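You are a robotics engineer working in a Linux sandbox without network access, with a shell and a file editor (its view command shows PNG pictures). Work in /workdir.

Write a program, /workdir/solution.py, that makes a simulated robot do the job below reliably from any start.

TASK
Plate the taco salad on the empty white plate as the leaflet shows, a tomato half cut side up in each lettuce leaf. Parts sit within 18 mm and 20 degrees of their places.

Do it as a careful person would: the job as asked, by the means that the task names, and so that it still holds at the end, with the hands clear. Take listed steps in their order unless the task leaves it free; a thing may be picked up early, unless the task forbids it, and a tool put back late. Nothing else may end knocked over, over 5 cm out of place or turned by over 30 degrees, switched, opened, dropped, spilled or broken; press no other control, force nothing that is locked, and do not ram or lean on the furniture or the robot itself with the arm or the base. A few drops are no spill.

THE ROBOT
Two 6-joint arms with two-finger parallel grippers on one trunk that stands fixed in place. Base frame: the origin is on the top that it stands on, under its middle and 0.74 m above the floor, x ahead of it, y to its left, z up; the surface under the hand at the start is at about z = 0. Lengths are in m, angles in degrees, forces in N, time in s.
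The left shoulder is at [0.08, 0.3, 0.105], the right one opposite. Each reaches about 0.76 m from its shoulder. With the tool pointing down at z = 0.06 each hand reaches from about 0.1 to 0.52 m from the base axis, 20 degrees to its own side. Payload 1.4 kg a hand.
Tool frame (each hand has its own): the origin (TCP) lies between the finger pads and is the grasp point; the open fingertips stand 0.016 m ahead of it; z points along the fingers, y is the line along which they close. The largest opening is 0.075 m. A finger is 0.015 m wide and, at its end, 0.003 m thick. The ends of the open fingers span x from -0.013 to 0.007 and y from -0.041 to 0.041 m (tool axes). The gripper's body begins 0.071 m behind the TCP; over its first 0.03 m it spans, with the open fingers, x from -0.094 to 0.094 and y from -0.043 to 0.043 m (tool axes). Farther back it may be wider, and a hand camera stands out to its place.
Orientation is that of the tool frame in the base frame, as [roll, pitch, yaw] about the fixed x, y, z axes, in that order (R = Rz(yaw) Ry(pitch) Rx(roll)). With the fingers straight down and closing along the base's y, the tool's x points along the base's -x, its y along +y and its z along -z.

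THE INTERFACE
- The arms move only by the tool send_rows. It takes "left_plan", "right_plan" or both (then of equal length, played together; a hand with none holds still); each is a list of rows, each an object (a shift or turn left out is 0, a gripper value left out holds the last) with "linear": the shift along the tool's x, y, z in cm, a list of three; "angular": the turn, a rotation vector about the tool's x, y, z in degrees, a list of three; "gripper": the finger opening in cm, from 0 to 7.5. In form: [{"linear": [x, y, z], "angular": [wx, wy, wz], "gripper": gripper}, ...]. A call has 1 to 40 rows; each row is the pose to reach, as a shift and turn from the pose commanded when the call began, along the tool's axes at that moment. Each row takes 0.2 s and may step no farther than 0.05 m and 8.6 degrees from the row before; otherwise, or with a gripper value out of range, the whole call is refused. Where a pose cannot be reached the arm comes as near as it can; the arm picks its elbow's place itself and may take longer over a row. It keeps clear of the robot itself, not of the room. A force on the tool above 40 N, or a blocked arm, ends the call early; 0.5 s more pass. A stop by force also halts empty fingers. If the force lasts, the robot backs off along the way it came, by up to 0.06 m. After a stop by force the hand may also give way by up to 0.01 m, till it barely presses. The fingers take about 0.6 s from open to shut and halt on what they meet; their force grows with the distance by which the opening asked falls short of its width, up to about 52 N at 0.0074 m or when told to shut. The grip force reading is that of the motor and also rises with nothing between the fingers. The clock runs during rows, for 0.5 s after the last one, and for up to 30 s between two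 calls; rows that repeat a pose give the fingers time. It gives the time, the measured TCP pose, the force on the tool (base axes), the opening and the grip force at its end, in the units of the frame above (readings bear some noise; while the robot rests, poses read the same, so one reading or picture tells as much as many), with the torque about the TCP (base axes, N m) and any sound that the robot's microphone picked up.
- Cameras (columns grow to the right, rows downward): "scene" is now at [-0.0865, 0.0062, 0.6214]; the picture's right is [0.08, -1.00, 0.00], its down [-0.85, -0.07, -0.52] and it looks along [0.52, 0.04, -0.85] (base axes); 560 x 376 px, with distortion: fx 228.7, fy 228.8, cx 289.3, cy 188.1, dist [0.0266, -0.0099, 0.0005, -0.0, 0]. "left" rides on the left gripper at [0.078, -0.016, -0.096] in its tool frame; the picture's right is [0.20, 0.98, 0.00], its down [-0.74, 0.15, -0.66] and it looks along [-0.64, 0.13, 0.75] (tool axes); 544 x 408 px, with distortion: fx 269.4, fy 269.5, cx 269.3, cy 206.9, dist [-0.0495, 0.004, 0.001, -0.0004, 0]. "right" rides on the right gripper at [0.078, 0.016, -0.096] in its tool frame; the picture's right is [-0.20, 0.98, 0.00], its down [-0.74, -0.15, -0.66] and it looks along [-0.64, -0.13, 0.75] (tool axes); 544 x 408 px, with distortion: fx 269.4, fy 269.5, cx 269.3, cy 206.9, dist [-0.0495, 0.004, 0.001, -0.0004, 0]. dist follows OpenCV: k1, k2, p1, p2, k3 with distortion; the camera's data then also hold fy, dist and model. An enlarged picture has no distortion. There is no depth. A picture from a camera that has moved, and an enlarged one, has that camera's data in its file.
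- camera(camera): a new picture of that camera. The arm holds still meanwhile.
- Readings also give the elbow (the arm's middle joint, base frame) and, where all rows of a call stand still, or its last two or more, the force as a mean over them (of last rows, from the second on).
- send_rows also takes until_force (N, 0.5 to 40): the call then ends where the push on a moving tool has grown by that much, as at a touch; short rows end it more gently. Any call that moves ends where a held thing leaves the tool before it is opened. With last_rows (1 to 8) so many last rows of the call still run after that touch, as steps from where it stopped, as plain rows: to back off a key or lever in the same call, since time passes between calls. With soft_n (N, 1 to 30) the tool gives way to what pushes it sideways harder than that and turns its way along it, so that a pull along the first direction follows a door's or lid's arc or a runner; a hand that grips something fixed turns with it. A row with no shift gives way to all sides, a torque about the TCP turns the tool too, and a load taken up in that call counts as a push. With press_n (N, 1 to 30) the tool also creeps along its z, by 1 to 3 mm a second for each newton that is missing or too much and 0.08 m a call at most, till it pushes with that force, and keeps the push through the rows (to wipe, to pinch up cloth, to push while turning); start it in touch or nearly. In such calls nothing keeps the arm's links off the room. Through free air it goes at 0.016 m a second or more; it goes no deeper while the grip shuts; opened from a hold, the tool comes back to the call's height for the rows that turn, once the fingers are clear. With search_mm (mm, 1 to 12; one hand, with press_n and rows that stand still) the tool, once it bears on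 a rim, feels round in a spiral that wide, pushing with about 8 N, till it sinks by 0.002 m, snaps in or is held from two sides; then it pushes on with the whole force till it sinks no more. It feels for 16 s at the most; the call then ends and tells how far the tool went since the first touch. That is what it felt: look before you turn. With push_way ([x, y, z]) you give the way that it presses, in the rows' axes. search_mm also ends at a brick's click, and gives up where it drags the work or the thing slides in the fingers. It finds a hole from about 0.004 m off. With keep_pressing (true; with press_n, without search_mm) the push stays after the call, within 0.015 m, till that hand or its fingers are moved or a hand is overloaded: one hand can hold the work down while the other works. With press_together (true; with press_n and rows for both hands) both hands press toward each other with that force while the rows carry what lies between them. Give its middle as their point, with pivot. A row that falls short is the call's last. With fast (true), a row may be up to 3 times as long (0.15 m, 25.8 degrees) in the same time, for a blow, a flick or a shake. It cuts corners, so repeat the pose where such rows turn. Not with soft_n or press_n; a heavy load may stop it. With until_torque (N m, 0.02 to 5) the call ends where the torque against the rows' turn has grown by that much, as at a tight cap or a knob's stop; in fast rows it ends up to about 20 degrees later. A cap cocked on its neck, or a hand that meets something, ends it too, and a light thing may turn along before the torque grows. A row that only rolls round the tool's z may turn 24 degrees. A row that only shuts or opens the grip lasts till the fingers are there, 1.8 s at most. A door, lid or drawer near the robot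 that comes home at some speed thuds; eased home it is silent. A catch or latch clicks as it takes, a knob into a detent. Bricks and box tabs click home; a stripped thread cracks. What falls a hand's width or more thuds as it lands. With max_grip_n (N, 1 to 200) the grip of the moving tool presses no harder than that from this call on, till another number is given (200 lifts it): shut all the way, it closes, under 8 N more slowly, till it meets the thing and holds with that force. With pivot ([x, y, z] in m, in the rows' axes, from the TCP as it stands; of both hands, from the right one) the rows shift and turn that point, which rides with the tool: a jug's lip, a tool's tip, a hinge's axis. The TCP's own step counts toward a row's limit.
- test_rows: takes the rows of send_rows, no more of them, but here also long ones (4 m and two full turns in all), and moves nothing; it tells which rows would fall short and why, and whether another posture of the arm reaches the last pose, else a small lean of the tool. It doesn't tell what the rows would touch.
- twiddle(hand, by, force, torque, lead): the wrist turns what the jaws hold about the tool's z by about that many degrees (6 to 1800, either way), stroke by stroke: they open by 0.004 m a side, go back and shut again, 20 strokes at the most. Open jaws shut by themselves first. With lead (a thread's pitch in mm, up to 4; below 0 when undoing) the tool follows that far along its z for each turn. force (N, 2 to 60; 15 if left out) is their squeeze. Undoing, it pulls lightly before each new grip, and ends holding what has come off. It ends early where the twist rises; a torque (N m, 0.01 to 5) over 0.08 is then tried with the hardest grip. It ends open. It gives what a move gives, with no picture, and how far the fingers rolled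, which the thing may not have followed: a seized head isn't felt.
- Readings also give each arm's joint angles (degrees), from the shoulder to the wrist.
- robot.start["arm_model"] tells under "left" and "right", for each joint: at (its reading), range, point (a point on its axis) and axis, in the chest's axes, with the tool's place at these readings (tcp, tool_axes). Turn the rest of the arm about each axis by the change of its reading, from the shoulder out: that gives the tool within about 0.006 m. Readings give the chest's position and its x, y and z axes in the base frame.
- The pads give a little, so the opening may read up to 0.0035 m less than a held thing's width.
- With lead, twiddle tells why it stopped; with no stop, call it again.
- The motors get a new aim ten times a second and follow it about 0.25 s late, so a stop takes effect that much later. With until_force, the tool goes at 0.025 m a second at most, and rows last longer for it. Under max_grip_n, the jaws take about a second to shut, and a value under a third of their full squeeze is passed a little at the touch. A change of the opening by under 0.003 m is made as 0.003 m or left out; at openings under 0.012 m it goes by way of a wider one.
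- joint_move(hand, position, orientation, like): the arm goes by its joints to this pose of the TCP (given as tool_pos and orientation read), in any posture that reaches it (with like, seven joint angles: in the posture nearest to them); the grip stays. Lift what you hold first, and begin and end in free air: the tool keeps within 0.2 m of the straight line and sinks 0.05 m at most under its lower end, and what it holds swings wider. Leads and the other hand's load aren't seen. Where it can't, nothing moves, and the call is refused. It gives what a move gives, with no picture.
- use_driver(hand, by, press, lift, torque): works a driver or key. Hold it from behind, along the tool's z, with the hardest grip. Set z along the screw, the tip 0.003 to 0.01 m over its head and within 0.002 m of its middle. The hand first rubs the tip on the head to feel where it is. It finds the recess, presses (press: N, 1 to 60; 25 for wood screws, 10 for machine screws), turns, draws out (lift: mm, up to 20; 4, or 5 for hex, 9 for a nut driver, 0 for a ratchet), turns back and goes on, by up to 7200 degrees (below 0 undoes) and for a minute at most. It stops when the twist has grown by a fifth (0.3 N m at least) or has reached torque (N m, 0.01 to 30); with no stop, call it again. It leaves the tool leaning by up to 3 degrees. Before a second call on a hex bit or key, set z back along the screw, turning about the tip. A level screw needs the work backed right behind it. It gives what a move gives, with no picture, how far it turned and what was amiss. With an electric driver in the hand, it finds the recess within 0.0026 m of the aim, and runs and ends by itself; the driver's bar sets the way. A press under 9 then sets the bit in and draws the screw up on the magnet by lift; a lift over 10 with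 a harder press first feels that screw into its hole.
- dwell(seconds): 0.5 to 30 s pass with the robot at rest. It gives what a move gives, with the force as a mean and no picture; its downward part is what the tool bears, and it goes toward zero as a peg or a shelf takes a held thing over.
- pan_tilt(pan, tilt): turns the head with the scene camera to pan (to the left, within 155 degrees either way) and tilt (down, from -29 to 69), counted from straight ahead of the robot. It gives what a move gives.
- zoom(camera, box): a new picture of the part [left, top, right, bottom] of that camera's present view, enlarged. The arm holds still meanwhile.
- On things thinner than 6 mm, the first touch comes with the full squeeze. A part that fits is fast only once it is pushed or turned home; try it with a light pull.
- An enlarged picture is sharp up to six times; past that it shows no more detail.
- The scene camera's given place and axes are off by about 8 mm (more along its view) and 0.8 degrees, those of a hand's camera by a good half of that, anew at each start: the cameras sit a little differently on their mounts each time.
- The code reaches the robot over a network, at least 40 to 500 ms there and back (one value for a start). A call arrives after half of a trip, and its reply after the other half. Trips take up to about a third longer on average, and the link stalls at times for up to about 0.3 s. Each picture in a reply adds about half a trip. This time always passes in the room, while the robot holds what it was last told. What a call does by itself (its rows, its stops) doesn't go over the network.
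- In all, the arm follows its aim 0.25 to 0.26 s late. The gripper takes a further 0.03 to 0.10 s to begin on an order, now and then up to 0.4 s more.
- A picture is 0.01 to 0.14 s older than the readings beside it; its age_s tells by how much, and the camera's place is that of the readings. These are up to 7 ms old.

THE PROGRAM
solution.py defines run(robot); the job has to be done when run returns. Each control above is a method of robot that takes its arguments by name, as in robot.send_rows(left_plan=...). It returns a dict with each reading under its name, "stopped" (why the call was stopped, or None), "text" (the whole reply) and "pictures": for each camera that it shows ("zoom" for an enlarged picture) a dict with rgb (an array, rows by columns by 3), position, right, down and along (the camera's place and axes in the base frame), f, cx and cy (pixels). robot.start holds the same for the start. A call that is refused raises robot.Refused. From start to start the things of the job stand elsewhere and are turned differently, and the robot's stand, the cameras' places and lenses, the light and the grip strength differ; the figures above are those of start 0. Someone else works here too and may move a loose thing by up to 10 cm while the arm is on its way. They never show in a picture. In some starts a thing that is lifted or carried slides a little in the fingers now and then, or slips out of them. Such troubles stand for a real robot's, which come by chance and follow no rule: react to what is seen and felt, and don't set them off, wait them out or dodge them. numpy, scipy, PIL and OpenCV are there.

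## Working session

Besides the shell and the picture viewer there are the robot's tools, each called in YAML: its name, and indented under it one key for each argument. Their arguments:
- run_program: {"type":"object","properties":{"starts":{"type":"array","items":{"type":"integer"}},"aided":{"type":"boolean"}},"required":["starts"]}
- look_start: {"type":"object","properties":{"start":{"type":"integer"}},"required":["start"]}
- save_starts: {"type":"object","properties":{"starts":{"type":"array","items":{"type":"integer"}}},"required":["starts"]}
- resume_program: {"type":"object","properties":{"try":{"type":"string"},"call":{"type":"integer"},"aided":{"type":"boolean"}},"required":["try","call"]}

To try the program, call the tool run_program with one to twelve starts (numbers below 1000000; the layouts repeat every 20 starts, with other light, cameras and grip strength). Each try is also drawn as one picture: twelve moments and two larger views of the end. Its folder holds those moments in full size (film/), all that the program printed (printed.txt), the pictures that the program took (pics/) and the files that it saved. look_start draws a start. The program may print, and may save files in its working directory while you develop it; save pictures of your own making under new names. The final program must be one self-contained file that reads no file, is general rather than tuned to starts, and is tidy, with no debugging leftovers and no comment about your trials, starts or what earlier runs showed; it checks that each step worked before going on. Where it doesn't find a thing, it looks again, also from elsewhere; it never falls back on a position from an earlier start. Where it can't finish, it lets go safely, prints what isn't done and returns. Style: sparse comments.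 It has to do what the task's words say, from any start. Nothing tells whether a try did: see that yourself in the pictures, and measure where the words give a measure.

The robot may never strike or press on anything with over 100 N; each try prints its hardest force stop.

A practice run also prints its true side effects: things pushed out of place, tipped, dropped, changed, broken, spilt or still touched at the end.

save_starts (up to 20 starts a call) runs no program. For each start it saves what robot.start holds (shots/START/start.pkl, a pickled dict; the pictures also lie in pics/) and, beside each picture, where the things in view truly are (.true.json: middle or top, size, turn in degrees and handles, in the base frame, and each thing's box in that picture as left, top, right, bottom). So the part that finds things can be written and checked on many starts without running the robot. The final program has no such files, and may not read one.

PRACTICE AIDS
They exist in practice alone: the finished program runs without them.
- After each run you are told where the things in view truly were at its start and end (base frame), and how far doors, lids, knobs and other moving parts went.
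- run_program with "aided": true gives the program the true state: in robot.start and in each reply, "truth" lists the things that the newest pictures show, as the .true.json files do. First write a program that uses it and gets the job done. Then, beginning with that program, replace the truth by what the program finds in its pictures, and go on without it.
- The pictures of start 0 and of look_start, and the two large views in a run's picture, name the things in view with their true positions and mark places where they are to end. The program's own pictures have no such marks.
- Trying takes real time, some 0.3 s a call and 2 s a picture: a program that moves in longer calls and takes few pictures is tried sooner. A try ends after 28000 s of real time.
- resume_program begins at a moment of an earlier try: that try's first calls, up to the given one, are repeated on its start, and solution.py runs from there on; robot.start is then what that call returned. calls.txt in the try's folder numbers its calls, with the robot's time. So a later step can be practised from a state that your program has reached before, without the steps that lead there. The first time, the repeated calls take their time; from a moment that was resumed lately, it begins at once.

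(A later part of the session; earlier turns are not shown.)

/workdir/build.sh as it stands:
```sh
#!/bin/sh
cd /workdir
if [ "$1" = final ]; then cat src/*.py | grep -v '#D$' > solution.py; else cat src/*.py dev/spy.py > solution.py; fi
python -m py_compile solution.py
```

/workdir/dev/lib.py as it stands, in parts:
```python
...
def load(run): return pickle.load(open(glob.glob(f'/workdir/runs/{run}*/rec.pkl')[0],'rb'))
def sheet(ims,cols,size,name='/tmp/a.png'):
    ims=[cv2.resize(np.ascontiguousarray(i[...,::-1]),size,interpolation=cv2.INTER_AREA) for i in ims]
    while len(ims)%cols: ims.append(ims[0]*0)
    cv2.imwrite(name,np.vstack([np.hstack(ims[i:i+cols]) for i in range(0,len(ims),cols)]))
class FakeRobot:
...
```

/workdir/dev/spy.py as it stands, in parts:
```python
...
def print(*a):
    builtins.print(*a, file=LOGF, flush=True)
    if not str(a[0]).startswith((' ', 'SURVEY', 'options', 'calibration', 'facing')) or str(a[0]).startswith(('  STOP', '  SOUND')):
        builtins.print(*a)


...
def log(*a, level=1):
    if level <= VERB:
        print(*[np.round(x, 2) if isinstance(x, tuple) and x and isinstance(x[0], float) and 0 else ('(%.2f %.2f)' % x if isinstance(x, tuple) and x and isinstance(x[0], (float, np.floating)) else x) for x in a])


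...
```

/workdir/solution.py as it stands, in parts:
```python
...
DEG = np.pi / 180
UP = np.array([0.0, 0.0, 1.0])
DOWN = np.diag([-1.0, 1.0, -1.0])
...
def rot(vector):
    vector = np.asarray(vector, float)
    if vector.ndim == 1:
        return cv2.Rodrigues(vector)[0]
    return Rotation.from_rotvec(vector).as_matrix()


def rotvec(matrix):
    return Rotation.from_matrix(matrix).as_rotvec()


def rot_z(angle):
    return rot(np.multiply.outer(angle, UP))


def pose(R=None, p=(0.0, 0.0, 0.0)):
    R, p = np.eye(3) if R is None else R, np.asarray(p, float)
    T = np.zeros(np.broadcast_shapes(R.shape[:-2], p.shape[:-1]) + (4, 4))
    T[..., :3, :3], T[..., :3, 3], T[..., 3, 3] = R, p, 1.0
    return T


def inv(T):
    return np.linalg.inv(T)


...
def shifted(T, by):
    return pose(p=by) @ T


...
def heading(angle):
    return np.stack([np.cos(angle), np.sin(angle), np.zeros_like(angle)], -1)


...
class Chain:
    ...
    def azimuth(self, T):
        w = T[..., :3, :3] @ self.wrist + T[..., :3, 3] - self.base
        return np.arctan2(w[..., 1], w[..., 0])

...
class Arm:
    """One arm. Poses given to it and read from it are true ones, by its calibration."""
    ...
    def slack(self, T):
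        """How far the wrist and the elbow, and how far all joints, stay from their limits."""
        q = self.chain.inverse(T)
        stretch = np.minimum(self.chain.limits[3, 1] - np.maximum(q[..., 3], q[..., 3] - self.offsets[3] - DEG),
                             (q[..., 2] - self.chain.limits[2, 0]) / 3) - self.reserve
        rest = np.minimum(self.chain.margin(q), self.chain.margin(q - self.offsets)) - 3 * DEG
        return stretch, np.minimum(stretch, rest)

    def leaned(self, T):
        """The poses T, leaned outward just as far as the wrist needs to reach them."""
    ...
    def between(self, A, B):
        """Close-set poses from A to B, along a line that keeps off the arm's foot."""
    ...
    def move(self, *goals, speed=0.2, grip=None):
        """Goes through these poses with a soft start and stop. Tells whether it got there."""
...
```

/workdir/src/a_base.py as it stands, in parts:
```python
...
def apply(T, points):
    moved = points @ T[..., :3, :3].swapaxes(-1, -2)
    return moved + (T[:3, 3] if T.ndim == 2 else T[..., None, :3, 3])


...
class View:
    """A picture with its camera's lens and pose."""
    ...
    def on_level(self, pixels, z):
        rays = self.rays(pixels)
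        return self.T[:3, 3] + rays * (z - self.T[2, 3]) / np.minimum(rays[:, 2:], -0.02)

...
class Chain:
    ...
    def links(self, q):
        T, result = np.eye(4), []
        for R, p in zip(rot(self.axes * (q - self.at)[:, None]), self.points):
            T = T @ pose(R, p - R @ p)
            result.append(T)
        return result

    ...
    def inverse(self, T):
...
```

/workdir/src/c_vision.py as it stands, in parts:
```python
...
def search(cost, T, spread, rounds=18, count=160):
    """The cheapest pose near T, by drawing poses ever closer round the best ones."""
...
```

```bash
cd /workdir && cut -c1-200 runs/042_start1/log.txt | head -30; cd dev; python - <<'E'
import pickle
st,calls,*_=pickle.load(open('../runs/042_start1/calls.pkl','rb'))
for i,(n,k,r) in enumerate(calls[:50]):
    if n=='send_rows' and i>14: print(i+1,len(k.get('left_plan',[])),k['left_plan'][-1].get('gripper'),r['left_tool_pos'],r['left_contact_force'],r['left_gripper_width'],r['left_grasp_force'],r['stopped'] and 'STOP')
E
```

```text
  hover bowl True (0.38 0.98) shift [-3.3 -2.1 -1.9] z 4.6 tilt 0 | err [ 5.2 -1.2 -1.4] yaw -2 ttilt 0 z 0.033
  miss [ 1.4  3.1 -1.9] [2.  1.  4.6] then [2.6 0.9 2.8]
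S 0 0 16 0.008 cost 0.5 x -58 ['8.4/29/2.0s'] air 0.0074 tilt 6 0.053
  hover bowl True (0.45 1.00) shift [10.4  8.4 -1. ] z 3.6 tilt 0 | err [ 5.6  6.2 -3.4] yaw -2 ttilt 2 z 0.034
  STOP 31 stopped in row 3 (left hand): the force on the tool passed its limit at 40 N (the readings are from after the stop); the commanded pose is now the measured one
  STOP 35 stopped in row 3 (left hand): the force on the tool passed its limit at 40 N (the readings are from after the stop); the commanded pose is now the measured one
  miss [-5.  -1.1 -8. ] [ 0.3 -1.   2.6] then [0.  8.  2.8]
S 0 20 16 0.008 cost 1.7 x -57 ['7.2/36/2.2s'] air 0.0064 tilt 1 0.038
  hover bowl True (0.79 1.00) shift [15.  15.6  2. ] z 5.6 tilt 0 | err [-1.3  4.9 -3.4] yaw -5 ttilt 5 z 0.036
  STOP 45 stopped in row 3 (left hand): the force on the tool passed its limit at 40 N (the readings are from after the stop); the commanded pose is now the measured one
  miss [-5.8  0.1 -6.8] [1.4 0.2 3.9] then [0.7 2.3 1.2]
S 0 35 16 0.008 cost 3.3 x -57 ['6.2/32/2.2s'] air 0.0062 tilt 6 0.04
  hover bowl True (0.41 0.55) shift [-18.5  10.7   3.9] z 4.9 tilt 9 | err [-13.8  13.5   0.4] yaw -2 ttilt 5 z 0.036
S 0 50 16 0.008 cost 6.3 x -45 ['0.0/0/2.2s'] air 0.0 tilt 5 0.036
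  hover bowl True (0.68 1.00) shift [ 5.4  1.5 -0.6] z 4.3 tilt 9 | err [-8.4 15.  -0.2] yaw 3 ttilt 5 z 0.036
  miss [-0.7 -3.5 -1.9] [-0.7 -0.5  3.4] then [-0.4 -0.1  2.7]
S 0 20 16 0.012 cost 1.1 x -42 ['0.0/0/2.2s'] air 0.0 tilt 5 0.036
  hover bowl True (0.44 0.84) shift [ 0.6 -5.3 -0.4] z 3.9 tilt 9 | err [-6.8 13.7 -0.5] yaw 4 ttilt 5 z 0.036
  miss [-2.3 -1.1 -5.9] [ 0.1 -1.3  4.2] then [ 1.6 -1.9  1.2]
S 22.5 35 16 0.008 cost 2.3 x -25 ['3.2/17/2.2s'] air 0.0024 tilt 10 0.041
  hover bowl True (0.54 0.63) shift [ 0.7 -3.1  1.3] z 5.2 tilt 9 | err [-16.1  14.6   0.8] yaw 3 ttilt 6 z 0.036
S 22.5 50 16 0.008 cost 4.3 x -26 ['0.0/41/2.0s'] air 0.0 tilt 6 0.036
  hover bowl None (0.94 0.41) shift [0. 0. 0.] z 5.2 tilt 9 | err [51.9 17.6  0.8] yaw -49 ttilt 6 z 0.036
S 22.5 20 16 0.012 cost 1.1 x -22 ['0.0/0/2.2s'] air 0.0 tilt 6 0.036
FINAL tries {} cpu 9
SCORE bow35/-73t6 lea257/-1 lea324/-69 lea158/67 tom333 tom406 tom239 sou301 sal278t17 lim434/-115 lim269/115
16 1 0.0 [0.3581, 0.0565, 0.0627] [0.8, 0.9, 2.6] 0.0084 28.7 None
17 4 None [0.3582, 0.0595, 0.0869] [3.8, -3.3, 0.3] 0.0074 23.0 None
19 3 None [0.3594, 0.0596, 0.0759] [1.1, -1.2, -1.0] 0.0074 23.3 None
20 4 None [0.36, 0.0575, 0.0683] [3.1, -1.2, 0.7] 0.0076 24.4 None
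21 3 None [0.3607, 0.0574, 0.0664] [1.3, 0.8, 2.2] 0.0072 22.7 None
22 1 1.6199999999999999 [0.3607, 0.0574, 0.0662] [0.2, 0.4, 0.6] 0.0164 0.1 None
23 6 None [0.3628, 0.0673, 0.1118] [0.6, 0.0, -1.5] 0.0164 0.1 None
24 1 7.5 [0.3621, 0.0672, 0.1137] [-0.3, 0.6, -0.1] 0.0746 0.0 None
25 6 None [0.3586, 0.0631, 0.1153] [2.3, -0.9, 0.6] 0.0746 0.1 None
27 4 2.7 [0.3402, 0.0749, 0.0923] [-0.9, 1.2, -0.4] 0.0566 0.6 None
28 3 None [0.3482, 0.0703, 0.075] [1.9, -1.1, 0.7] 0.0386 0.1 None
29 5 None [0.3548, 0.0666, 0.0548] [-0.2, 0.1, 0.3] 0.0266 0.0 None
30 1 0.0 [0.3554, 0.065, 0.0542] [-0.1, 0.8, 2.2] 0.0072 35.5 None
31 4 None [0.3551, 0.0751, 0.0585] [0.6, 0.4, -0.1] 0.0064 31.6 STOP
33 3 None [0.3503, 0.0639, 0.0615] [0.6, 0.7, -1.2] 0.006 29.6 None
34 3 None [0.3556, 0.064, 0.058] [0.0, -0.9, -1.4] 0.006 29.1 None
35 3 None [0.3552, 0.0729, 0.0582] [-0.9, 1.2, 0.1] 0.0066 14.6 STOP
36 1 1.6 [0.3567, 0.0679, 0.0607] [1.3, 0.0, 0.2] 0.0166 0.0 None
37 6 None [0.3478, 0.0685, 0.1062] [-2.3, 1.5, -2.2] 0.0166 0.0 None
38 1 7.5 [0.3464, 0.0671, 0.1069] [-0.3, 0.6, -0.7] 0.0748 0.0 None
39 6 None [0.3526, 0.0583, 0.1139] [0.6, -0.7, 1.7] 0.0748 0.1 None
41 7 2.7 [0.3207, 0.047, 0.0886] [-1.7, 2.6, -2.0] 0.0476 0.1 None
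42 3 None [0.33, 0.0499, 0.0734] [1.7, -2.0, 0.6] 0.0268 0.1 None
43 6 None [0.3439, 0.0606, 0.056] [-0.7, 0.0, 0.3] 0.0268 0.0 None
44 1 0.0 [0.3463, 0.0589, 0.0575] [-0.1, 0.2, 2.2] 0.0062 31.6 None
45 4 None [0.3454, 0.0635, 0.0639] [0.0, 0.2, 0.8] 0.0062 10.4 STOP
47 3 None [0.3404, 0.0591, 0.0659] [-1.0, 3.7, -2.3] 0.0062 10.0 None
48 4 None [0.3476, 0.0591, 0.0625] [-0.4, -0.6, -1.1] 0.0064 11.0 None
49 3 None [0.3469, 0.0612, 0.0598] [0.5, 1.0, 0.8] 0.0062 9.1 None
50 1 1.6 [0.3473, 0.0585, 0.0601] [-0.8, 0.5, 0.1] 0.0164 0.0 None
```

View /workdir/runs/042_start1/film.png

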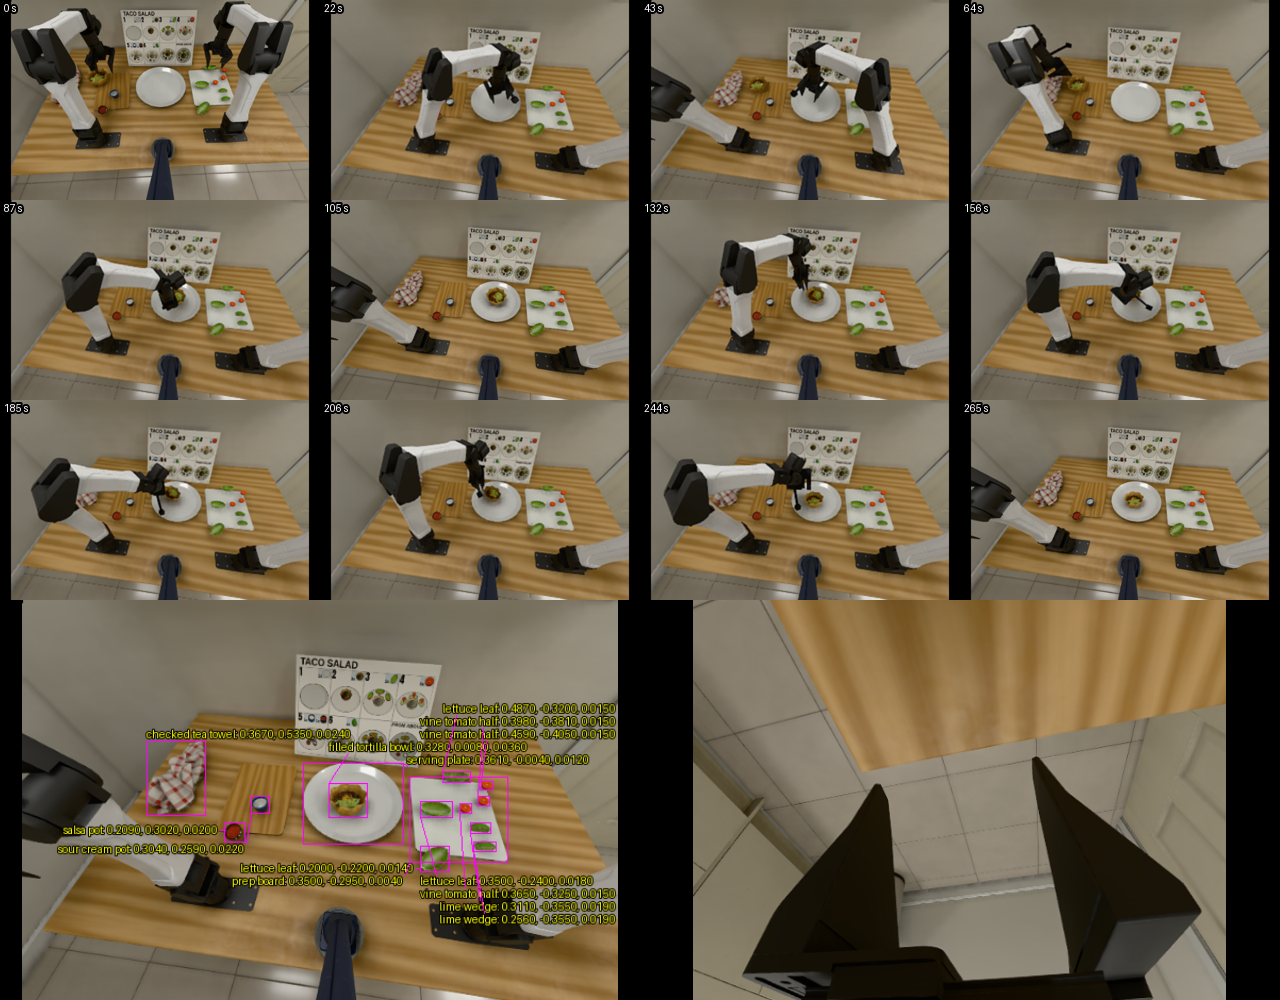

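```bash
cd /workdir && cat dev/probe_main.py; cut -c1-420 runs/013_start0/printed.txt | head -14; grep -n -B3 -A3 STOP runs/012_start7/log.txt | cut -c1-200; python - <<'E'
import pickle,numpy as np
for s in range(20):
    st=pickle.load(open(f'shots/{s}/start.pkl','rb')); 
    if s in(0,14): print(s,st['left_tool_pos'],st['right_tool_pos'],st['right_orientation'])
m=st['arm_model']['right']; print(m['range']); print(np.round(m['point'],3).tolist(), m['at'])
E
```

```text
def run(robot):
    np.set_printoptions(precision=3, suppress=True)
    arms = [Arm(robot, s) if 0 else None for s in ('left', 'right')]
    print(robot.start.keys())
    print(robot.start['text'][:1500])
    def go(rows):
        r = robot.send_rows(left_plan=rows)
        print([l for l in r['text'].split('\n') if not l.startswith(('right', 'left_t', 'left_c', 'left_g', 'head', 'chest', 'time'))])
    go([{'linear': [0, 0, -1]}, {'linear': [0, 0, -2]}, {'linear': [0, 0, -3]}])
    robot.camera(camera='scene')
    go([{'linear': [k, 0, 0]} for k in (1, 2, 3)])
    go([{'linear': [0, -k, 0]} for k in (1, 2, 3)])
    robot.camera(camera='scene')
0.63 {'stopped': None, 'text': "right hand would fall short: row 4, 5 (row 4: the arm would meet the robot's body; short by 0.013 m and 0.0 degrees; no clear posture reaches the last pose from here; it does with the tool turned by [-12.0, 9.0, 0.0] degrees about the base axes)", 'right hand would fall short': "row 4, 5 (row 4: the arm would meet the robot's body; short by 0.013 m and 0.0 degrees; no clear posture rea
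0.33 {'stopped': None, 'text': "right hand would fall short: row 1, 2, 3, 4, 5, 6, 7 (row 1: the arm would meet the robot's body; short by 0.007 m and 2.0 degrees; no clear posture reaches the last pose from here)", 'right hand would fall short': "row 1, 2, 3, 4, 5, 6, 7 (row 1: the arm would meet the robot's body; short by 0.007 m and 2.0 degrees; no clear posture reaches the last pose from here)"}
0.36 {'stopped': None, 'text': 'every row is in reach', 'every row is in reach': ''}
0.39 {'stopped': None, 'text': "right hand would fall short: row 2, 3, 4, 5, 6, 7 (row 2: the arm would meet the robot's body; short by 0.006 m and 0.0 degrees; another posture of the arm reaches the last pose)", 'right hand would fall short': "row 2, 3, 4, 5, 6, 7 (row 2: the arm would meet the robot's body; short by 0.006 m and 0.0 degrees; another posture of the arm reaches the last pose)"}
111-  in hand 0.84 [0.5 3.  1.1] [-0.3  0.4  0.3] 0.0279 | err [ 4.9 -2.5  7.7] yaw -58 ttilt 4 z 0.066
112-  rim 49 48 [ -7.  -12.9  -5.2]
113-  set down 0.9 tilt 21 lean 0 off [0. 0. 0.]
114:  STOP 302 stopped in row 4 (right hand): the force on the tool passed its limit at 40 N (the readings are from after the stop); the commanded pose is now the measured one
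115-  rim 60 57 [-6.6 -8.8 -4.3]
116-  put (0.73 0.04) [ -9.6 -13.1   0. ] yaw -15 tilt 0 | err [ -5.6 -20.6   0.4] yaw -61 ttilt 0 z 0.017
117-  lost tomato [360.4 123.4  17.4] (0.94 0.00)
0 [0.3983, 0.2969, 0.1135] [0.3982, -0.2973, 0.1203] [179.8, -1.6, -180.0]
14 [0.3979, 0.2969, 0.1223] [0.306, -0.2978, 0.1258] [180.0, -1.3, 179.8]
[[-148.0, 173.0], [-88.0, 118.0], [0.0, 0.0], [2.0, 175.0], [-88.0, 88.0], [2.0, 178.0], [-118.0, 118.0]]
[[0.06, -0.3, -0.041], [0.08, -0.3, 0.0], [0.08, -0.3, 0.0], [0.198, -0.299, 0.236], [0.449, -0.298, 0.254], [0.486, -0.297, 0.179], [0.446, -0.298, 0.145]] [0.36, 26.45, 0.0, 73.2, 82.13, 89.84, 0.38]
```

View /workdir/runs/012_start14/film.png

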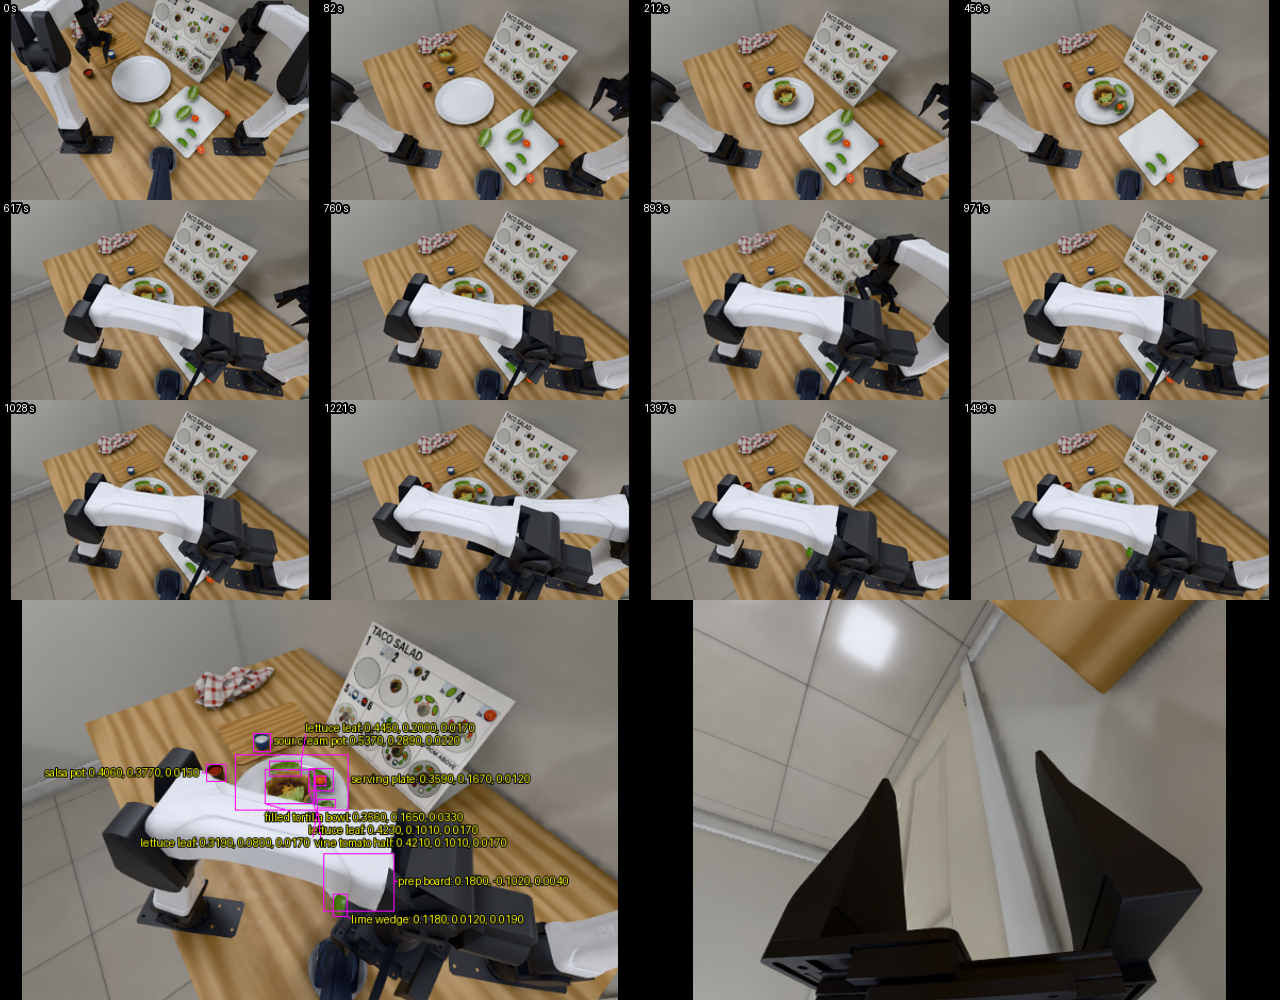

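```bash
cd /workdir && cat > dev/probes/selfc.py <<'E'
import re
def run(robot):
    arms = [Arm(robot, s) for s in ('left', 'right')]
    rng = np.random.default_rng(1)
    def at(arm, az, r, z, roll):
        return pose(rot_z(az + roll) @ DOWN, arm.chain.base + r * heading(np.array(az)) + z * UP)
    def park(arm):
        s = np.sign(arm.chain.base[1]); az = arm.chain.azimuth(arm.tool)
        ok = arm.move(at(arm, az, .17, .15, -s * np.pi / 2), at(arm, s * 110 * DEG, .17, .15, -s * np.pi / 2), at(arm, s * 110 * DEG, .28, .16, -s * np.pi / 2), speed=.22)
        print('park', arm.side, ok, arm.reply['stopped'], arm.reply[arm.side + '_contact_force'])
    def unpark(arm):
        s = np.sign(arm.chain.base[1])
        ok = arm.move(at(arm, s * 110 * DEG, .17, .15, -s * np.pi / 2), at(arm, -s * .5, .17, .15, -s * np.pi / 2), at(arm, -s * .6, .3, .15, 0), speed=.22)
        print('unpark', arm.side, ok, arm.reply['stopped'])
    for a in arms: park(a)
    robot.pan_tilt(pan=8, tilt=54); robot.camera(camera='scene')
    data = []
    for arm, count in ((arms[1], 700), (arms[0], 350)):
        unpark(arm); n = 0
        while n < count:
            p = np.array([rng.uniform(-.02, .28), rng.uniform(-.42, .12) if arm.side == 'right' else rng.uniform(-.3, .1), rng.uniform(.02, .11)])
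            d = p - arm.chain.base; az = np.arctan2(d[1], d[0])
            lean = rng.normal(0, .25, 3) * [1, 1, 0]
            T = pose(rot(lean) @ rot_z(az + rng.uniform(-2, 2)) @ DOWN, p)
            if arm.slack(T)[1] < 0 or np.hypot(*d[:2]) < .09 or np.hypot(*p[:2]) < .06: continue
            up = shifted(T, UP * (.13 - p[2]))
            path = arm.leaned(np.concatenate([arm.between(arm.aim, up)[2::3], arm.between(up, T)[11::12]]))
            steps = inv(arm.aim) @ path
            rows = [{'linear': (S[:3, 3] * 100).tolist(), 'angular': np.degrees(rotvec(S[:3, :3])).tolist()} for S in steps]
            try: text = robot.test_rows(**{arm.side + '_plan': rows})['text']
            except robot.Refused as e: text = 'REF ' + str(e)
            data.append((arm.side, path, text)); n += 1
        park(arm)
    pickle.dump(data, open('self.pkl', 'wb'))
E
./build.sh; cat dev/probes/selfc.py >> solution.py
```

```text
(no output)
```

run_program:
  starts: [14]
  aided: true

```text
start 14: the program ran to its end; ended at 440 s after 1058 calls; force stops 0; side effects: none; picture: runs/043_start14/film.png
truly, at the start (base frame, m): serving plate middle [0.39, 0.113, 0.012], turned -138.0 degrees; filled tortilla bowl middle [0.66, 0.354, 0.034], turned -158.0 degrees; salsa pot middle [0.406, 0.377, 0.015], turned 48.0 degrees; sour cream pot middle [0.537, 0.289, 0.022], turned -126.0 degrees; lettuce leaf middle [0.169, 0.037, 0.018], turned 164.0 degrees; vine tomato half middle [0.044, -0.144, 0.01], turned -50.0 degrees; lettuce leaf middle [0.194, -0.087, 0.018], turned 135.0 degrees; vine tomato half middle [0.201, -0.277, 0.01], turned -179.0 degrees; lettuce leaf middle [0.296, -0.136, 0.018], turned -23.0 degrees; vine tomato half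 middle [0.17, -0.134, 0.015], turned -135.0 degrees; lime wedge middle [0.11, -0.117, 0.019], turned -135.0 degrees; lime wedge middle [0.072, -0.078, 0.019], turned -129.0 degrees; prep board middle [0.606, 0.291, 0.004], turned -142.0 degrees; prep board middle [0.18, -0.103, 0.004], turned -135.0 degrees; plating leaflet middle [0.584, -0.093, 0.133], turned -135.0 degrees; checked tea towel middle [0.78, 0.472, 0.024], its own corners [[0.769, 0.411, 0.001], [0.706, 0.57, 0.001], [0.679, 0.478, 0.001], [0.956, 0.386, 0.001]], 17% lying open
truly, at the end (base frame, m): serving plate middle [0.39, 0.113, 0.012], turned -138.0 degrees; filled tortilla bowl middle [0.66, 0.354, 0.034], turned -158.0 degrees; salsa pot middle [0.406, 0.377, 0.015], turned 48.0 degrees; sour cream pot middle [0.537, 0.289, 0.022], turned -126.0 degrees; lettuce leaf middle [0.169, 0.037, 0.018], turned 164.0 degrees; vine tomato half middle [0.044, -0.144, 0.01], turned -50.0 degrees; lettuce leaf middle [0.194, -0.087, 0.018], turned 135.0 degrees; vine tomato half middle [0.201, -0.277, 0.01], turned -179.0 degrees; lettuce leaf middle [0.296, -0.136, 0.018], turned -23.0 degrees; vine tomato half middle [0.17, -0.134, 0.015], turned -135.0 degrees; lime wedge middle [0.11, -0.117, 0.019], turned -135.0 degrees; lime wedge middle [0.072, -0.078, 0.019], turned -129.0 degrees
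park left True None [1.2, -2.0, -1.4]
park right True None [1.0, 2.4, -0.9]
unpark right True None
park right True None [0.8, 1.9, -1.3]
unpark left True None
park left True None [0.8, -3.1, -2.4]
```

```bash
cd /workdir/dev && cat > t_self.py <<'E'
from lib import *
import re,collections
data=pickle.load(open('../runs/043_start14/self.pkl','rb'))
st=pickle.load(open('../shots/14/start.pkl','rb')); arms={s:Arm(FakeRobot(st),s) for s in('left','right')}
free,hit=[],[]; C=collections.Counter()
for side,path,text in data:
    m=re.search(r'\(row (\d+): ([^;]*);',text)
    C[side,m.group(2) if m else text[:40]]+=1
    if m:
        k=int(m.group(1))-1
        hit.append((side,path[k],m.group(2),text)); free+=[(side,T) for T in path[max(k-3,0):k]]
    elif 'every' in text: free+=[(side,T) for T in path[-8:]]
if __name__=='__main__':
    print(C)
    for side,T,why,text in hit[:6]: print(side,T[:3,3]*1e3,text[:260])
E
python t_self.py; ls ../runs/043_start14/pics
```

```text
Counter({('right', 'every row is in reach'): 514, ('left', 'every row is in reach'): 273, ('right', "the arm would meet the robot's body"): 177, ('left', "the arm would meet the robot's body"): 68, ('right', 'joint 4 at its end (1 is at the shoulder)'): 9, ('left', 'the arm would meet the other arm'): 9})
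right [  71.  -175.1   71.9] right hand would fall short: row 23, 24, 25 (row 23: the arm would meet the robot's body; short by 0.006 m and 0.0 degrees; no clear posture reaches the last pose from here)
right [ 28.2 103.8 130. ] right hand would fall short: row 20, 21, 22, 23, 24, 25 (row 20: the arm would meet the robot's body; short by 0.019 m and 3.0 degrees; no clear posture reaches the last pose from here; it does with the tool turned by [-14.0, 4.0, -2.0] degrees about the base 
right [ 160.6 -276.9  131. ] right hand would fall short: row 19, 20, 21, 22, 23, 24, 25 (row 19: the arm would meet the robot's body; short by 0.005 m and 6.0 degrees; no clear posture reaches the last pose from here)
right [  33.6 -206.    65.1] right hand would fall short: row 23, 24, 25 (row 23: the arm would meet the robot's body; short by 0.015 m and 0.0 degrees; no clear posture reaches the last pose from here)
right [ 195.2 -270.8   71.9] right hand would fall short: row 23, 24, 25 (row 23: the arm would meet the robot's body; short by 0.012 m and 0.0 degrees; no clear posture reaches the last pose from here; it does with the tool turned by [-13.0, 6.0, -3.0] degrees about the base axes)
right [ 48.8 -73.  133.1] right hand would fall short: row 17, 18, 19, 20, 21, 22, 23, 24, 25 (row 17: the arm would meet the robot's body; short by 0.003 m and 2.0 degrees; another posture of the arm reaches the last pose)
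000_left.json
000_left.png
000_right.json
000_right.png
000_scene.json
000_scene.png
006_scene.json
006_scene.png
```

```bash
cd /workdir/dev && cat > t_self2.py <<'E'
from t_self import *
# fit spheres on the hand against vertical capsules (post, feet) and own/other upper arm
H=[(s,T) for s,T,w,_ in hit if 'joint' not in w]; S=H+free; y=np.r_[np.ones(len(H)),np.zeros(len(free))]
T=np.array([t for _,t in S]); side=np.array([s=='left' for s,_ in S])
def seg(p,a,b):
    d=b-a; t=np.clip(((p-a)*d).sum(-1)/(d*d).sum(-1),0,1); return np.linalg.norm(p-a-t[...,None]*d,axis=-1)
P=np.array([[0,0,0.0],[-.02,.04,-.04],[-.02,-.04,-.04],[-.04,.05,-.085],[-.04,-.05,-.085],[.085,0,-.1],[-.048,0,-.17],[-.15,0,-.15]])
pts=apply(T,P)
import matplotlib; matplotlib.use('Agg'); import matplotlib.pyplot as plt
fig,ax=plt.subplots(2,2,figsize=(13,11))
for a,k,n in zip(ax.ravel(),(0,5,6,7),('tcp','cam','axis','boom')):
    a.scatter(-pts[y==0,k,1],pts[y==0,k,0],s=2,c='g'); 
    for sd,c in((0,'r'),(1,'b')): m=(y==1)&(side==sd); a.scatter(-pts[m,k,1],pts[m,k,0],s=7,c=c)
    a.plot([0,.3],[0,.06],'ko'); a.set_title(n); a.set_aspect('equal'); a.grid()
plt.tight_layout(); plt.savefig('/tmp/a.png',dpi=80)
E
python t_self2.py
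```

```text
Traceback (most recent call last):
  File "/workdir/dev/t_self2.py", line 9, in <module>
    import matplotlib; matplotlib.use('Agg'); import matplotlib.pyplot as plt
    ^^^^^^^^^^^^^^^^^
ModuleNotFoundError: No module named 'matplotlib'
```

View /workdir/runs/043_start14/pics/006_scene.png

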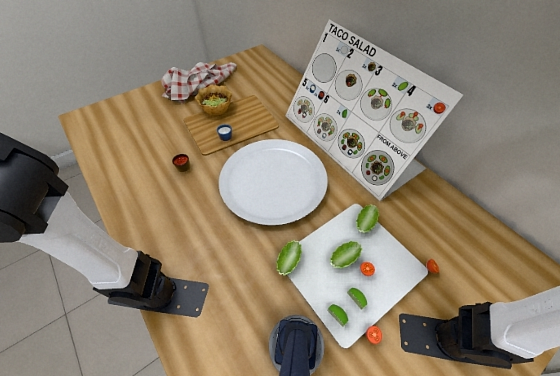

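```bash
cd /workdir/dev && cat > t_self2.py <<'E'
from t_self import *
from scipy.optimize import minimize
H=[(s,T) for s,T,w,_ in hit if 'joint' not in w]; S=H+free; y=np.r_[np.ones(len(H)),np.zeros(len(free))]
T=np.array([t for _,t in S]); left=np.array([s=='left' for s,_ in S])
def seg(p,a,b):
    d=b-a; t=np.clip(((p-a)*d).sum(-1)/(d*d).sum(-1),0,1); return np.linalg.norm(p-a-t[...,None]*d,axis=-1)
names='tip finger rail cam axis boom wrist fore'.split()
def pts():
    G=[[[0,0,0.0]],[[-.015,.03,-.045],[-.015,-.03,-.045]],[[-.04,.04,-.09],[-.04,-.04,-.09]],[[.08,0,-.1]],[[-.048,0,-.15]],[[-.14,0,-.15]]]
    out=[apply(T,np.array(g)) for g in G]; W=[];F=[];E=[]
    for (s,t) in S:
        c=arms[s].chain; L=c.links(c.inverse(t)); j=[apply(l,p) for l,p in zip(L,c.points)]
        W.append([j[4]]); F.append([j[3],(j[2]+j[3])/2]); E.append([j[1],j[2]])
    return out+[np.array(W),np.array(F)],np.array(E)
G,E=pts()
foot=np.array([.06,-.3,0])
post=np.array([np.linalg.norm(g[...,:2],axis=-1).min(1) for g in G]).T
ft=np.array([seg(g,foot,foot+[0,0,.1]).min(1) for g in G]).T
up=np.array([np.where(left,1,seg(g,E[:,:1],E[:,1:]).min(1)) for g in G[:6]]).T
X=np.c_[post,ft,up]; nm=[a+'-'+n for a,k in(('post',8),('foot',8),('upper',6)) for n in names[:k]]
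# greedy: thresholds that keep (almost) all free samples free
rest=y==1
thr=np.percentile(X[y==0],0.1,axis=0)
for _ in range(9):
    n=((X<thr+.002)&rest[:,None]).sum(0); k=n.argmax(); print(nm[k],round(thr[k]*1e3),n[k],'of',rest.sum(),'free lost',(X[y==0,k]<thr[k]+.002).sum()); rest&=X[:,k]>=thr[k]+.002
for i in np.nonzero(rest)[0][:14]: print(S[i][0],T[i,:3,3]*1e3,nm[(X[i]-thr).argmin()],round((X[i]-thr).min()*1e3))
print({n:round(t*1e3) for n,t in zip(nm,thr)})
E
python t_self2.py
```

```text
post-axis 39 22 of 254 free lost 11
upper-finger 78 19 of 232 free lost 22
foot-cam 84 12 of 213 free lost 11
post-finger 39 11 of 201 free lost 17
foot-tip 88 7 of 190 free lost 8
upper-cam 47 6 of 183 free lost 14
post-tip 62 5 of 177 free lost 16
post-rail 25 3 of 172 free lost 10
post-cam 12 3 of 169 free lost 11
right [  71.  -175.1   71.9] upper-finger 19
right [ 28.2 103.8 130. ] post-fore 29
right [ 160.6 -276.9  131. ] upper-finger 8
right [ 48.8 -73.  133.1] post-tip 26
right [ 120.2 -371.3  134.1] upper-tip 5
right [  28.2 -181.4   59.5] upper-finger 6
right [  86.  -126.6   58.5] foot-fore 8
right [  62.2 -115.9  132. ] post-wrist 22
right [ 47.9 -63.  133.1] post-rail 4
right [ 109.8 -418.    57.6] upper-finger 26
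right [ 57.7  58.4 131. ] post-finger 10
right [  94.8 -384.3  138.1] upper-tip 3
right [77.4  4.7 46.3] post-tip 16
right [ 38.9 -85.5 133.1] post-boom -4
{'post-tip': 62, 'post-finger': 39, 'post-rail': 25, 'post-cam': 12, 'post-axis': 39, 'post-boom': 10, 'post-wrist': 20, 'post-fore': 10, 'foot-tip': 88, 'foot-finger': 93, 'foot-rail': 95, 'foot-cam': 84, 'foot-axis': 145, 'foot-boom': 120, 'foot-wrist': 155, 'foot-fore': 182, 'upper-tip': 77, 'upper-finger': 78, 'upper-rail': 82, 'upper-cam': 47, 'upper-axis': 128, 'upper-boom': 163}
```

```bash
cd /workdir/dev && cat > t_self3.py <<'E'
exec(open('t_self2.py').read().split('foot=np.array')[0])
import json
from PIL import Image
j=json.load(open('../runs/043_start14/pics/006_scene.json')); j['rgb']=np.array(Image.open('../runs/043_start14/pics/006_scene.png')); v=View(j)
print(v.on_level([[269,345],[324,348],[297,317],[399,315],[401,352],[209,283],[198,317]],0.0)*1e3)
from scipy.special import expit
foot=np.array([.06,-.3,0])
def dist(x):
    r=x[:8]; d=[]
    post=[seg(g,np.array([x[8],0,0]),np.array([x[9],0,x[10]])).min(1)-x[11]-k for g,k in zip(G,r)]
    ft=[seg(g,foot+[0,x[17],0],foot+[0,0,x[12]]).min(1)-x[13]-k for g,k in zip(G,r)]
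    up=[np.where(left,1,seg(g,E[:,:1],E[:,1:]).min(1))-x[14]-k for g,k in zip(G[:6],r)]
    tr=[seg(g,np.array([0,0,0]),np.array([0,0,x[15]])).min(1)-x[16]-k for g,k in zip(G,r)]
    return np.array(post+ft+up+tr).T
x0=np.array([.02,.03,.04,.03,.05,.02,.05,.04,-.06,-.06,.6,.04,.1,.06,.05,.1,.04,0])
def loss(x,w):
    d=dist(x); m=-w*np.log(np.exp(-d/w).sum(1)); p=expit(-m/w).clip(.003,.997)
    return -(5*y*np.log(p)+(1-y)*np.log(1-p)).sum()+(((x-x0)/.05)**2).sum()
x=x0
for w in(.008,.004): x=minimize(loss,x,args=(w,),method='L-BFGS-B',options=dict(maxiter=60)).x; print(x*1e3,loss(x,w))
d=dist(x); m=d.min(1); nm=[a+'-'+n for a,k in(('post',8),('foot',8),('upper',6),('trunk',8)) for n in names[:k]]
print(collections.Counter(nm[k] for k in d[y==1].argmin(1)))
for t in(0,.005,.01,.02): print(t,'hits missed',(m[y==1]>t).sum(),'free lost',(m[y==0]<t).sum(),'of',(y==0).sum())
E
python t_self3.py
```

```text
[[  -3.9   61.1    0. ]
 [   5.7  -43.8    0. ]
 [  52.8   13.9    0. ]
 [  85.9 -190.5    0. ]
 [  19.9 -188.4    0. ]
 [  94.7  211.     0. ]
 [  25.7  212.2    0. ]]
[  22.6   34.8   43.    26.5   72.4  -34.4   50.2   17.3   20.  -133.2  588.8   16.1   96.    68.    12.8   54.6   45.4  -45.9] 1386.087646974255
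[  29.1   33.3   46.8   25.3   71.8  -25.8   50.    18.2   26.7 -149.8  582.    19.8   95.8   70.4   23.9   66.8   44.6  -37.3] 1530.525397831721
Counter({'post-rail': 44, 'foot-finger': 33, 'post-axis': 30, 'foot-tip': 28, 'foot-cam': 26, 'post-cam': 23, 'foot-rail': 21, 'post-wrist': 17, 'trunk-finger': 9, 'upper-cam': 7, 'post-finger': 6, 'trunk-tip': 6, 'trunk-cam': 2, 'trunk-rail': 1, 'post-fore': 1})
0 hits missed 73 free lost 286 of 7085
0.005 hits missed 32 free lost 511 of 7085
0.01 hits missed 18 free lost 761 of 7085
0.02 hits missed 2 free lost 1359 of 7085
```

```bash
cd /workdir && grep -v "miss \[\|set down\|^options" runs/012_start7/log.txt | cut -c1-150 | sed -e 's/  */ /g' -e 's/\[ /[/g' | head -110
```

```text
calibration [(array([1.8, -1. , 0.7, -2.2, -2.3, 0.1]), array([-7.2, -1.9, 4.4])), (array([-2.1, 1.3, -0.4, 4.7, 1.6, -1.6]), array([4.8, 1.4
facing 0.12490129168602435 -1.4 plate [338.9 47. 0. ]
SURVEY 34 11 worst leaf 0.73 
 hover bowl True (0.35 0.89) shift [18.4 -1.9 -2.1] z 1.9 tilt 0 | err [12.9 -15.9 -5.1] yaw -1 ttilt 0 z 0.034
 shut 0.0042 18.3 tilt 10 opening 27
 in hand 0.28 [-0.6 -2.2 -0.7] [-2.7 -0.1 1.1] 0.0042 | err [0.3 -15.4 1.3] yaw 0 ttilt 2 z 0.064
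 rim 58 72 [-0.7 3.9 -1.7]
 rim 79 77 [-0.2 4.9 -2.7]
 put (0.26 0.96) [-1.5 -1. -0.5] yaw -2 tilt 0 | err [-3.1 -11.4 -0.5] yaw -2 ttilt 0 z 0.033
SURVEY 56 11 worst leaf 0.61 bow2/3
 hover leaf True (0.50 1.00) shift [-11.6 -4.3 1.2] z 8.9 tilt 0 | err [-12.4 -12.6 1.4] yaw -1 ttilt 0 z 0.018
 shut 0.0417 8.2 tilt 8 opening 68
 in hand 0.49 [-0.9 0.4 -0.4] [2. 1.1 1.5] 0.0417 | err [-7.4 -12.7 -0.7] yaw -2 ttilt 0 z 0.054
 rim 53 53 [0.1 -0.4 -0.5]
 rim 68 68 [-1.4 0.3 -0.3]
 put (0.62 1.00) [0.4 -1. 2. ] yaw -2 tilt 0 | err [-7.1 -11.7 1.5] yaw -1 ttilt 0 z 0.017
SURVEY 77 11 worst leaf 0.67 bow2/2 lea3/7
 hover leaf True (0.39 1.00) shift [-11.6 3.9 2.6] z 4.3 tilt 10 | err [-12.6 -4.7 3.3] yaw -1 ttilt 10 z 0.014
 shut 0.0435 3.3 tilt 14 opening 68
 in hand 0.36 [-12.3 -7.9 -9. ] [2.1 1.4 -0.7] 0.0435 | err [17.9 1.5 45.8] yaw -2 ttilt 4 z 0.058
 rim 8 52 [-0.2 0.3 11.5]
the plate is not where it was; looking again
SURVEY 97 11 worst leaf 0.68 bow2/2 lea2/7
 hover leaf True (0.69 0.93) shift [-6.3 0.9 1.2] z 0.8 tilt 13 | err [-7.1 -8.3 1.7] yaw -0 ttilt 10 z 0.014
 shut 0.0426 3.1 tilt 23 opening 68
 in hand 0.38 [-0.1 1. -0.2] [-0.8 5.8 1.8] 0.0426 | err [-2. -17.8 1.5] yaw -1 ttilt 6 z 0.086
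 rim 37 49 [1. 2.9 -4.9]
 rim 59 60 [-2.7 5.6 -0.8]
 put (0.60 1.00) [-1.1 8.9 2.1] yaw -3 tilt 0 | err [-5.7 -8.2 1.6] yaw -1 ttilt 0 z 0.017
SURVEY 118 11 worst leaf 0.67 bow2/3 lea5/4 lea2/7
 hover leaf True (0.50 1.00) shift [-13.2 -9.4 -1.7] z 7.4 tilt 0 | err [-15. -18.2 -0.1] yaw -2 ttilt 0 z 0.018
 shut 0.042 9.4 tilt 10 opening 68
 in hand 0.52 [1.2 0.6 1.2] [0.6 1.9 -0.8] 0.0408 | err [-8.4 -0.8 4.1] yaw -1 ttilt 1 z 0.046
 rim 52 57 [0.3 -1.1 -2. ]
 rim 40 63 [-8.3 -3.7 -0.3]
 put (0.58 1.00) [-7. -2.3 2.2] yaw 44 tilt 0 | err [-14.5 -4. 1.7] yaw -3 ttilt 0 z 0.011
SURVEY 140 11 worst leaf 0.69 bow2/3 lea5/4 lea2/7
 hover leaf True (0.44 1.00) shift [-0.8 4.1 0.7] z 0.8 tilt 0 | err [-2.3 -4.1 0.3] yaw -1 ttilt 0 z 0.011
 shut 0.0411 3.6 tilt 8 opening 68
 in hand 0.55 [-1.3 0.5 -0.7] [2.7 0.4 -2. ] 0.0411 | err [-0. -14.9 2.8] yaw 1 ttilt 5 z 0.086
 rim 48 50 [-2.6 4.1 -2.2]
 rim 62 64 [-1.7 4.3 -1.9]
 put (0.52 1.00) [-0.2 6.9 1.4] yaw -3 tilt 0 | err [-3.1 -10. 0.9] yaw -2 ttilt 0 z 0.017
SURVEY 162 11 worst leaf 0.8 bow1/4 lea5/4 lea4/8 lea3/7
 hover tomato True (0.14 1.00) shift [-15.3 -6.6 0.7] z 8.3 tilt 0 | err [-15.2 -16. 1.7] yaw -22 ttilt 0 z 0.015
 shut 0.0285 4.1 tilt 0 opening 53
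 in hand 0.86 [-2.1 1.4 -1.1] [0.1 0.6 -0.2] 0.0285 | err [-5.1 -11.6 1.5] yaw -21 ttilt 1 z 0.05
 rim 50 51 [-0.2 0.3 0.4]
 rim 64 64 [-0.9 0.6 -0.1]
 put (0.11 1.00) [2.2 2.6 -1.1] yaw 10 tilt 0 | err [-5. -13.1 -0.7] yaw -10 ttilt 0 z 0.017
SURVEY 183 11 worst leaf 0.88 bow2/4 lea5/4 lea4/6 lea6/9 tom2/3
 hover tomato False (0.94 0.01) shift [0. 0. 0.] z 9.2 tilt 0 | err [-0.5 -9. 2.6] yaw -75 ttilt 0 z 0.015
the tomato is not where it was; looking again
SURVEY 191 11 worst leaf 0.88 bow2/4 lea5/4 lea4/8 lea6/9 tom2/3
 hover tomato True (0.15 1.00) shift [-18.5 -7.9 -0.6] z 8.5 tilt 0 | err [-19. -16.9 1.9] yaw -60 ttilt 0 z 0.015
 shut 0.0279 6.6 tilt 0 opening 53
 in hand 1.68 [28.5 25.1 26.2] [0.1 0.1 0.1] 0.0279 | err [-6.9 27.7 -2. ] yaw -61 ttilt 11 z 0.023
 rim 4 50 [-0.7 0.1 -11.6]
the plate is not where it was; looking again
SURVEY 211 11 worst leaf 0.9 bow2/5 lea6/3 lea4/4 lea6/9 tom2/3
 hover tomato True (0.13 1.00) shift [-19.5 -6.8 0.6] z 8.3 tilt 0 | err [-18.7 -16.6 1.7] yaw -30 ttilt 0 z 0.015
 shut 0.0285 4.6 tilt 0 opening 53
 in hand 1.42 [7.7 -0.3 6.9] [-0.1 0.6 0.1] 0.0285 | err [6.9 0.1 29.7] yaw -31 ttilt 17 z 0.056
 rim 9 23 [-41.7 -0.1 -0.1]
 rim 59 57 [-4.5 -2.9 -1.5]
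 put (0.22 0.11) [-0.2 -1. -0. ] yaw 0 tilt 0 | err [1.3 -14.3 0.4] yaw -37 ttilt 0 z 0.017
SURVEY 232 11 worst leaf 0.9 bow1/5 lea6/4 lea4/4 lea6/9 tom1/3 tom2/3
 hover tomato True (0.07 1.00) shift [-20.1 -10.2 -2.6] z -0.7 tilt 0 | err [-19.2 -20. -0.4] yaw -70 ttilt 0 z 0.008
 shut 0.0276 7.9 tilt 20 opening 53
 in hand 1.1 [10.2 1.4 8.6] [0.5 0.2 0.1] 0.0276 | err [12.8 9.7 25.8] yaw -73 ttilt 2 z 0.052
 rim 0 50 [0. 0. 0.]
the plate is not where it was; looking again
SURVEY 252 11 worst leaf 0.92 bow2/5 lea6/4 lea4/4 lea6/9 tom1/4 tom2/3
 hover tomato True (0.07 1.00) shift [-19.7 -10.8 -3.2] z -0.9 tilt 0 | err [-19.3 -20.6 -0.5] yaw -76 ttilt 0 z 0.008
 shut 0.0282 5.9 tilt 20 opening 53
 in hand 2.13 [-4.6 0.8 -3.2] [-0.2 0. -0.3] 0.0282 | err [13.7 12.7 24.4] yaw -75 ttilt 5 z 0.043
 rim 0 52 [0. 0. 0.]
the plate is not where it was; looking again
SURVEY 272 11 worst leaf 0.88 bow1/5 lea6/5 lea4/4 lea6/9 tom1/2 tom2/3
 hover tomato True (0.06 1.00) shift [-19.6 -10.9 -2.9] z -0.5 tilt 0 | err [-19.1 -20.8 -0.2] yaw 77 ttilt 0 z 0.008
 shut 0.0279 7.7 tilt 20 opening 53
 in hand 0.93 [2.5 0.6 2.3] [-0.1 0.7 0.1] 0.0279 | err [5.2 -2.3 7.9] yaw 81 ttilt 2 z 0.063
 rim 0 43 [0. 0. 0.]
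the plate is not where it was; looking again
SURVEY 292 11 worst leaf 0.9 bow1/4 lea6/4 lea4/6 lea6/9 tom1/2 tom2/3
 hover tomato True (0.07 1.00) shift [-20.7 -11.2 -2.9] z -0.5 tilt 0 | err [-19.9 -21.2 -0.1] yaw -62 ttilt 0 z 0.008
 shut 0.0279 5.5 tilt 20 opening 53
 in hand 0.84 [0.5 3. 1.1] [-0.3 0.4 0.3] 0.0279 | err [4.9 -2.5 7.7] yaw -58 ttilt 4 z 0.066
 rim 49 48 [-7. -12.9 -5.2]
 STOP 302 stopped in row 4 (right hand): the force on the tool passed its limit at 40 N (the readings are from after the stop); the commanded pose is
 rim 60 57 [-6.6 -8.8 -4.3]
 put (0.73 0.04) [-9.6 -13.1 0. ] yaw -15 tilt 0 | err [-5.6 -20.6 0.4] yaw -61 ttilt 0 z 0.017
 lost tomato [360.4 123.4 17.4] (0.94 0.00)
SURVEY 316 11 worst leaf 0.88 bow1/5 lea6/4 lea4/5 lea6/9 tom1/2 tom2/3 tom2/3
 hover sour cream True (0.22 1.00) shift [6.8 -0.9 1.3] z 4.3 tilt 0 | err [5.3 -11.1 -2.7] yaw -71 ttilt 0 z 0.022
 shut 0.0432 6.5 tilt 0 opening 67
 in hand 1.33 [0. -2.9 0.8] [0. 0.7 0.4] 0.0432 | err [-2.9 -3.8 -1.1] yaw -73 ttilt 1 z 0.089
 rim 44 52 [-1.3 -5.7 -0.5]
 rim 55 55 [-1.8 -6.5 -0.5]
 put (0.21 0.96) [-1.6 4.2 1.3] yaw 10 tilt 0 | err [-3.3 -8.3 1.3] yaw -63 ttilt 0 z 0.021
SURVEY 336 11 worst leaf 0.87 bow1/5 lea6/5 lea4/7 lea6/9 tom1/2 tom2/3 tom1/3 sou3/1
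 hover salsa True (0.09 1.00) shift [8.4 6.4 -1.9] z -0.3 tilt 0 | err [4.8 -7.5 -0.3] yaw -46 ttilt 0 z 0.015
 shut 0.0429 9.5 tilt 20 opening 63
 in hand 0.1 [0.8 -2.2 1. ] [-0. -0.1 0.1] 0.0429 | err [3.5 -3.3 -2. ] yaw -47 ttilt 1 z 0.09
 rim 43 46 [-3.6 -3.6 1.6]
 rim 57 57 [-4.2 -4.3 1.5]
 put (0.36 1.00) [-0.4 0.1 0.4] yaw 10 tilt 0 | err [0.7 -6.5 0.4] yaw -67 ttilt 0 z 0.021
SURVEY 355 11 worst leaf 0.92 bow2/5 lea6/4 lea4/5 lea6/9 tom1/3 tom2/3 tom2/3 sou3/1 sal2/2
 hover lime True (0.19 1.00) shift [-17.7 -3.1 0.7] z 8.3 tilt 0 | err [-17.3 -12.7 1.3] yaw -2 ttilt 0 z 0.019
 shut 0.0417 3.5 tilt 5 opening 64
```

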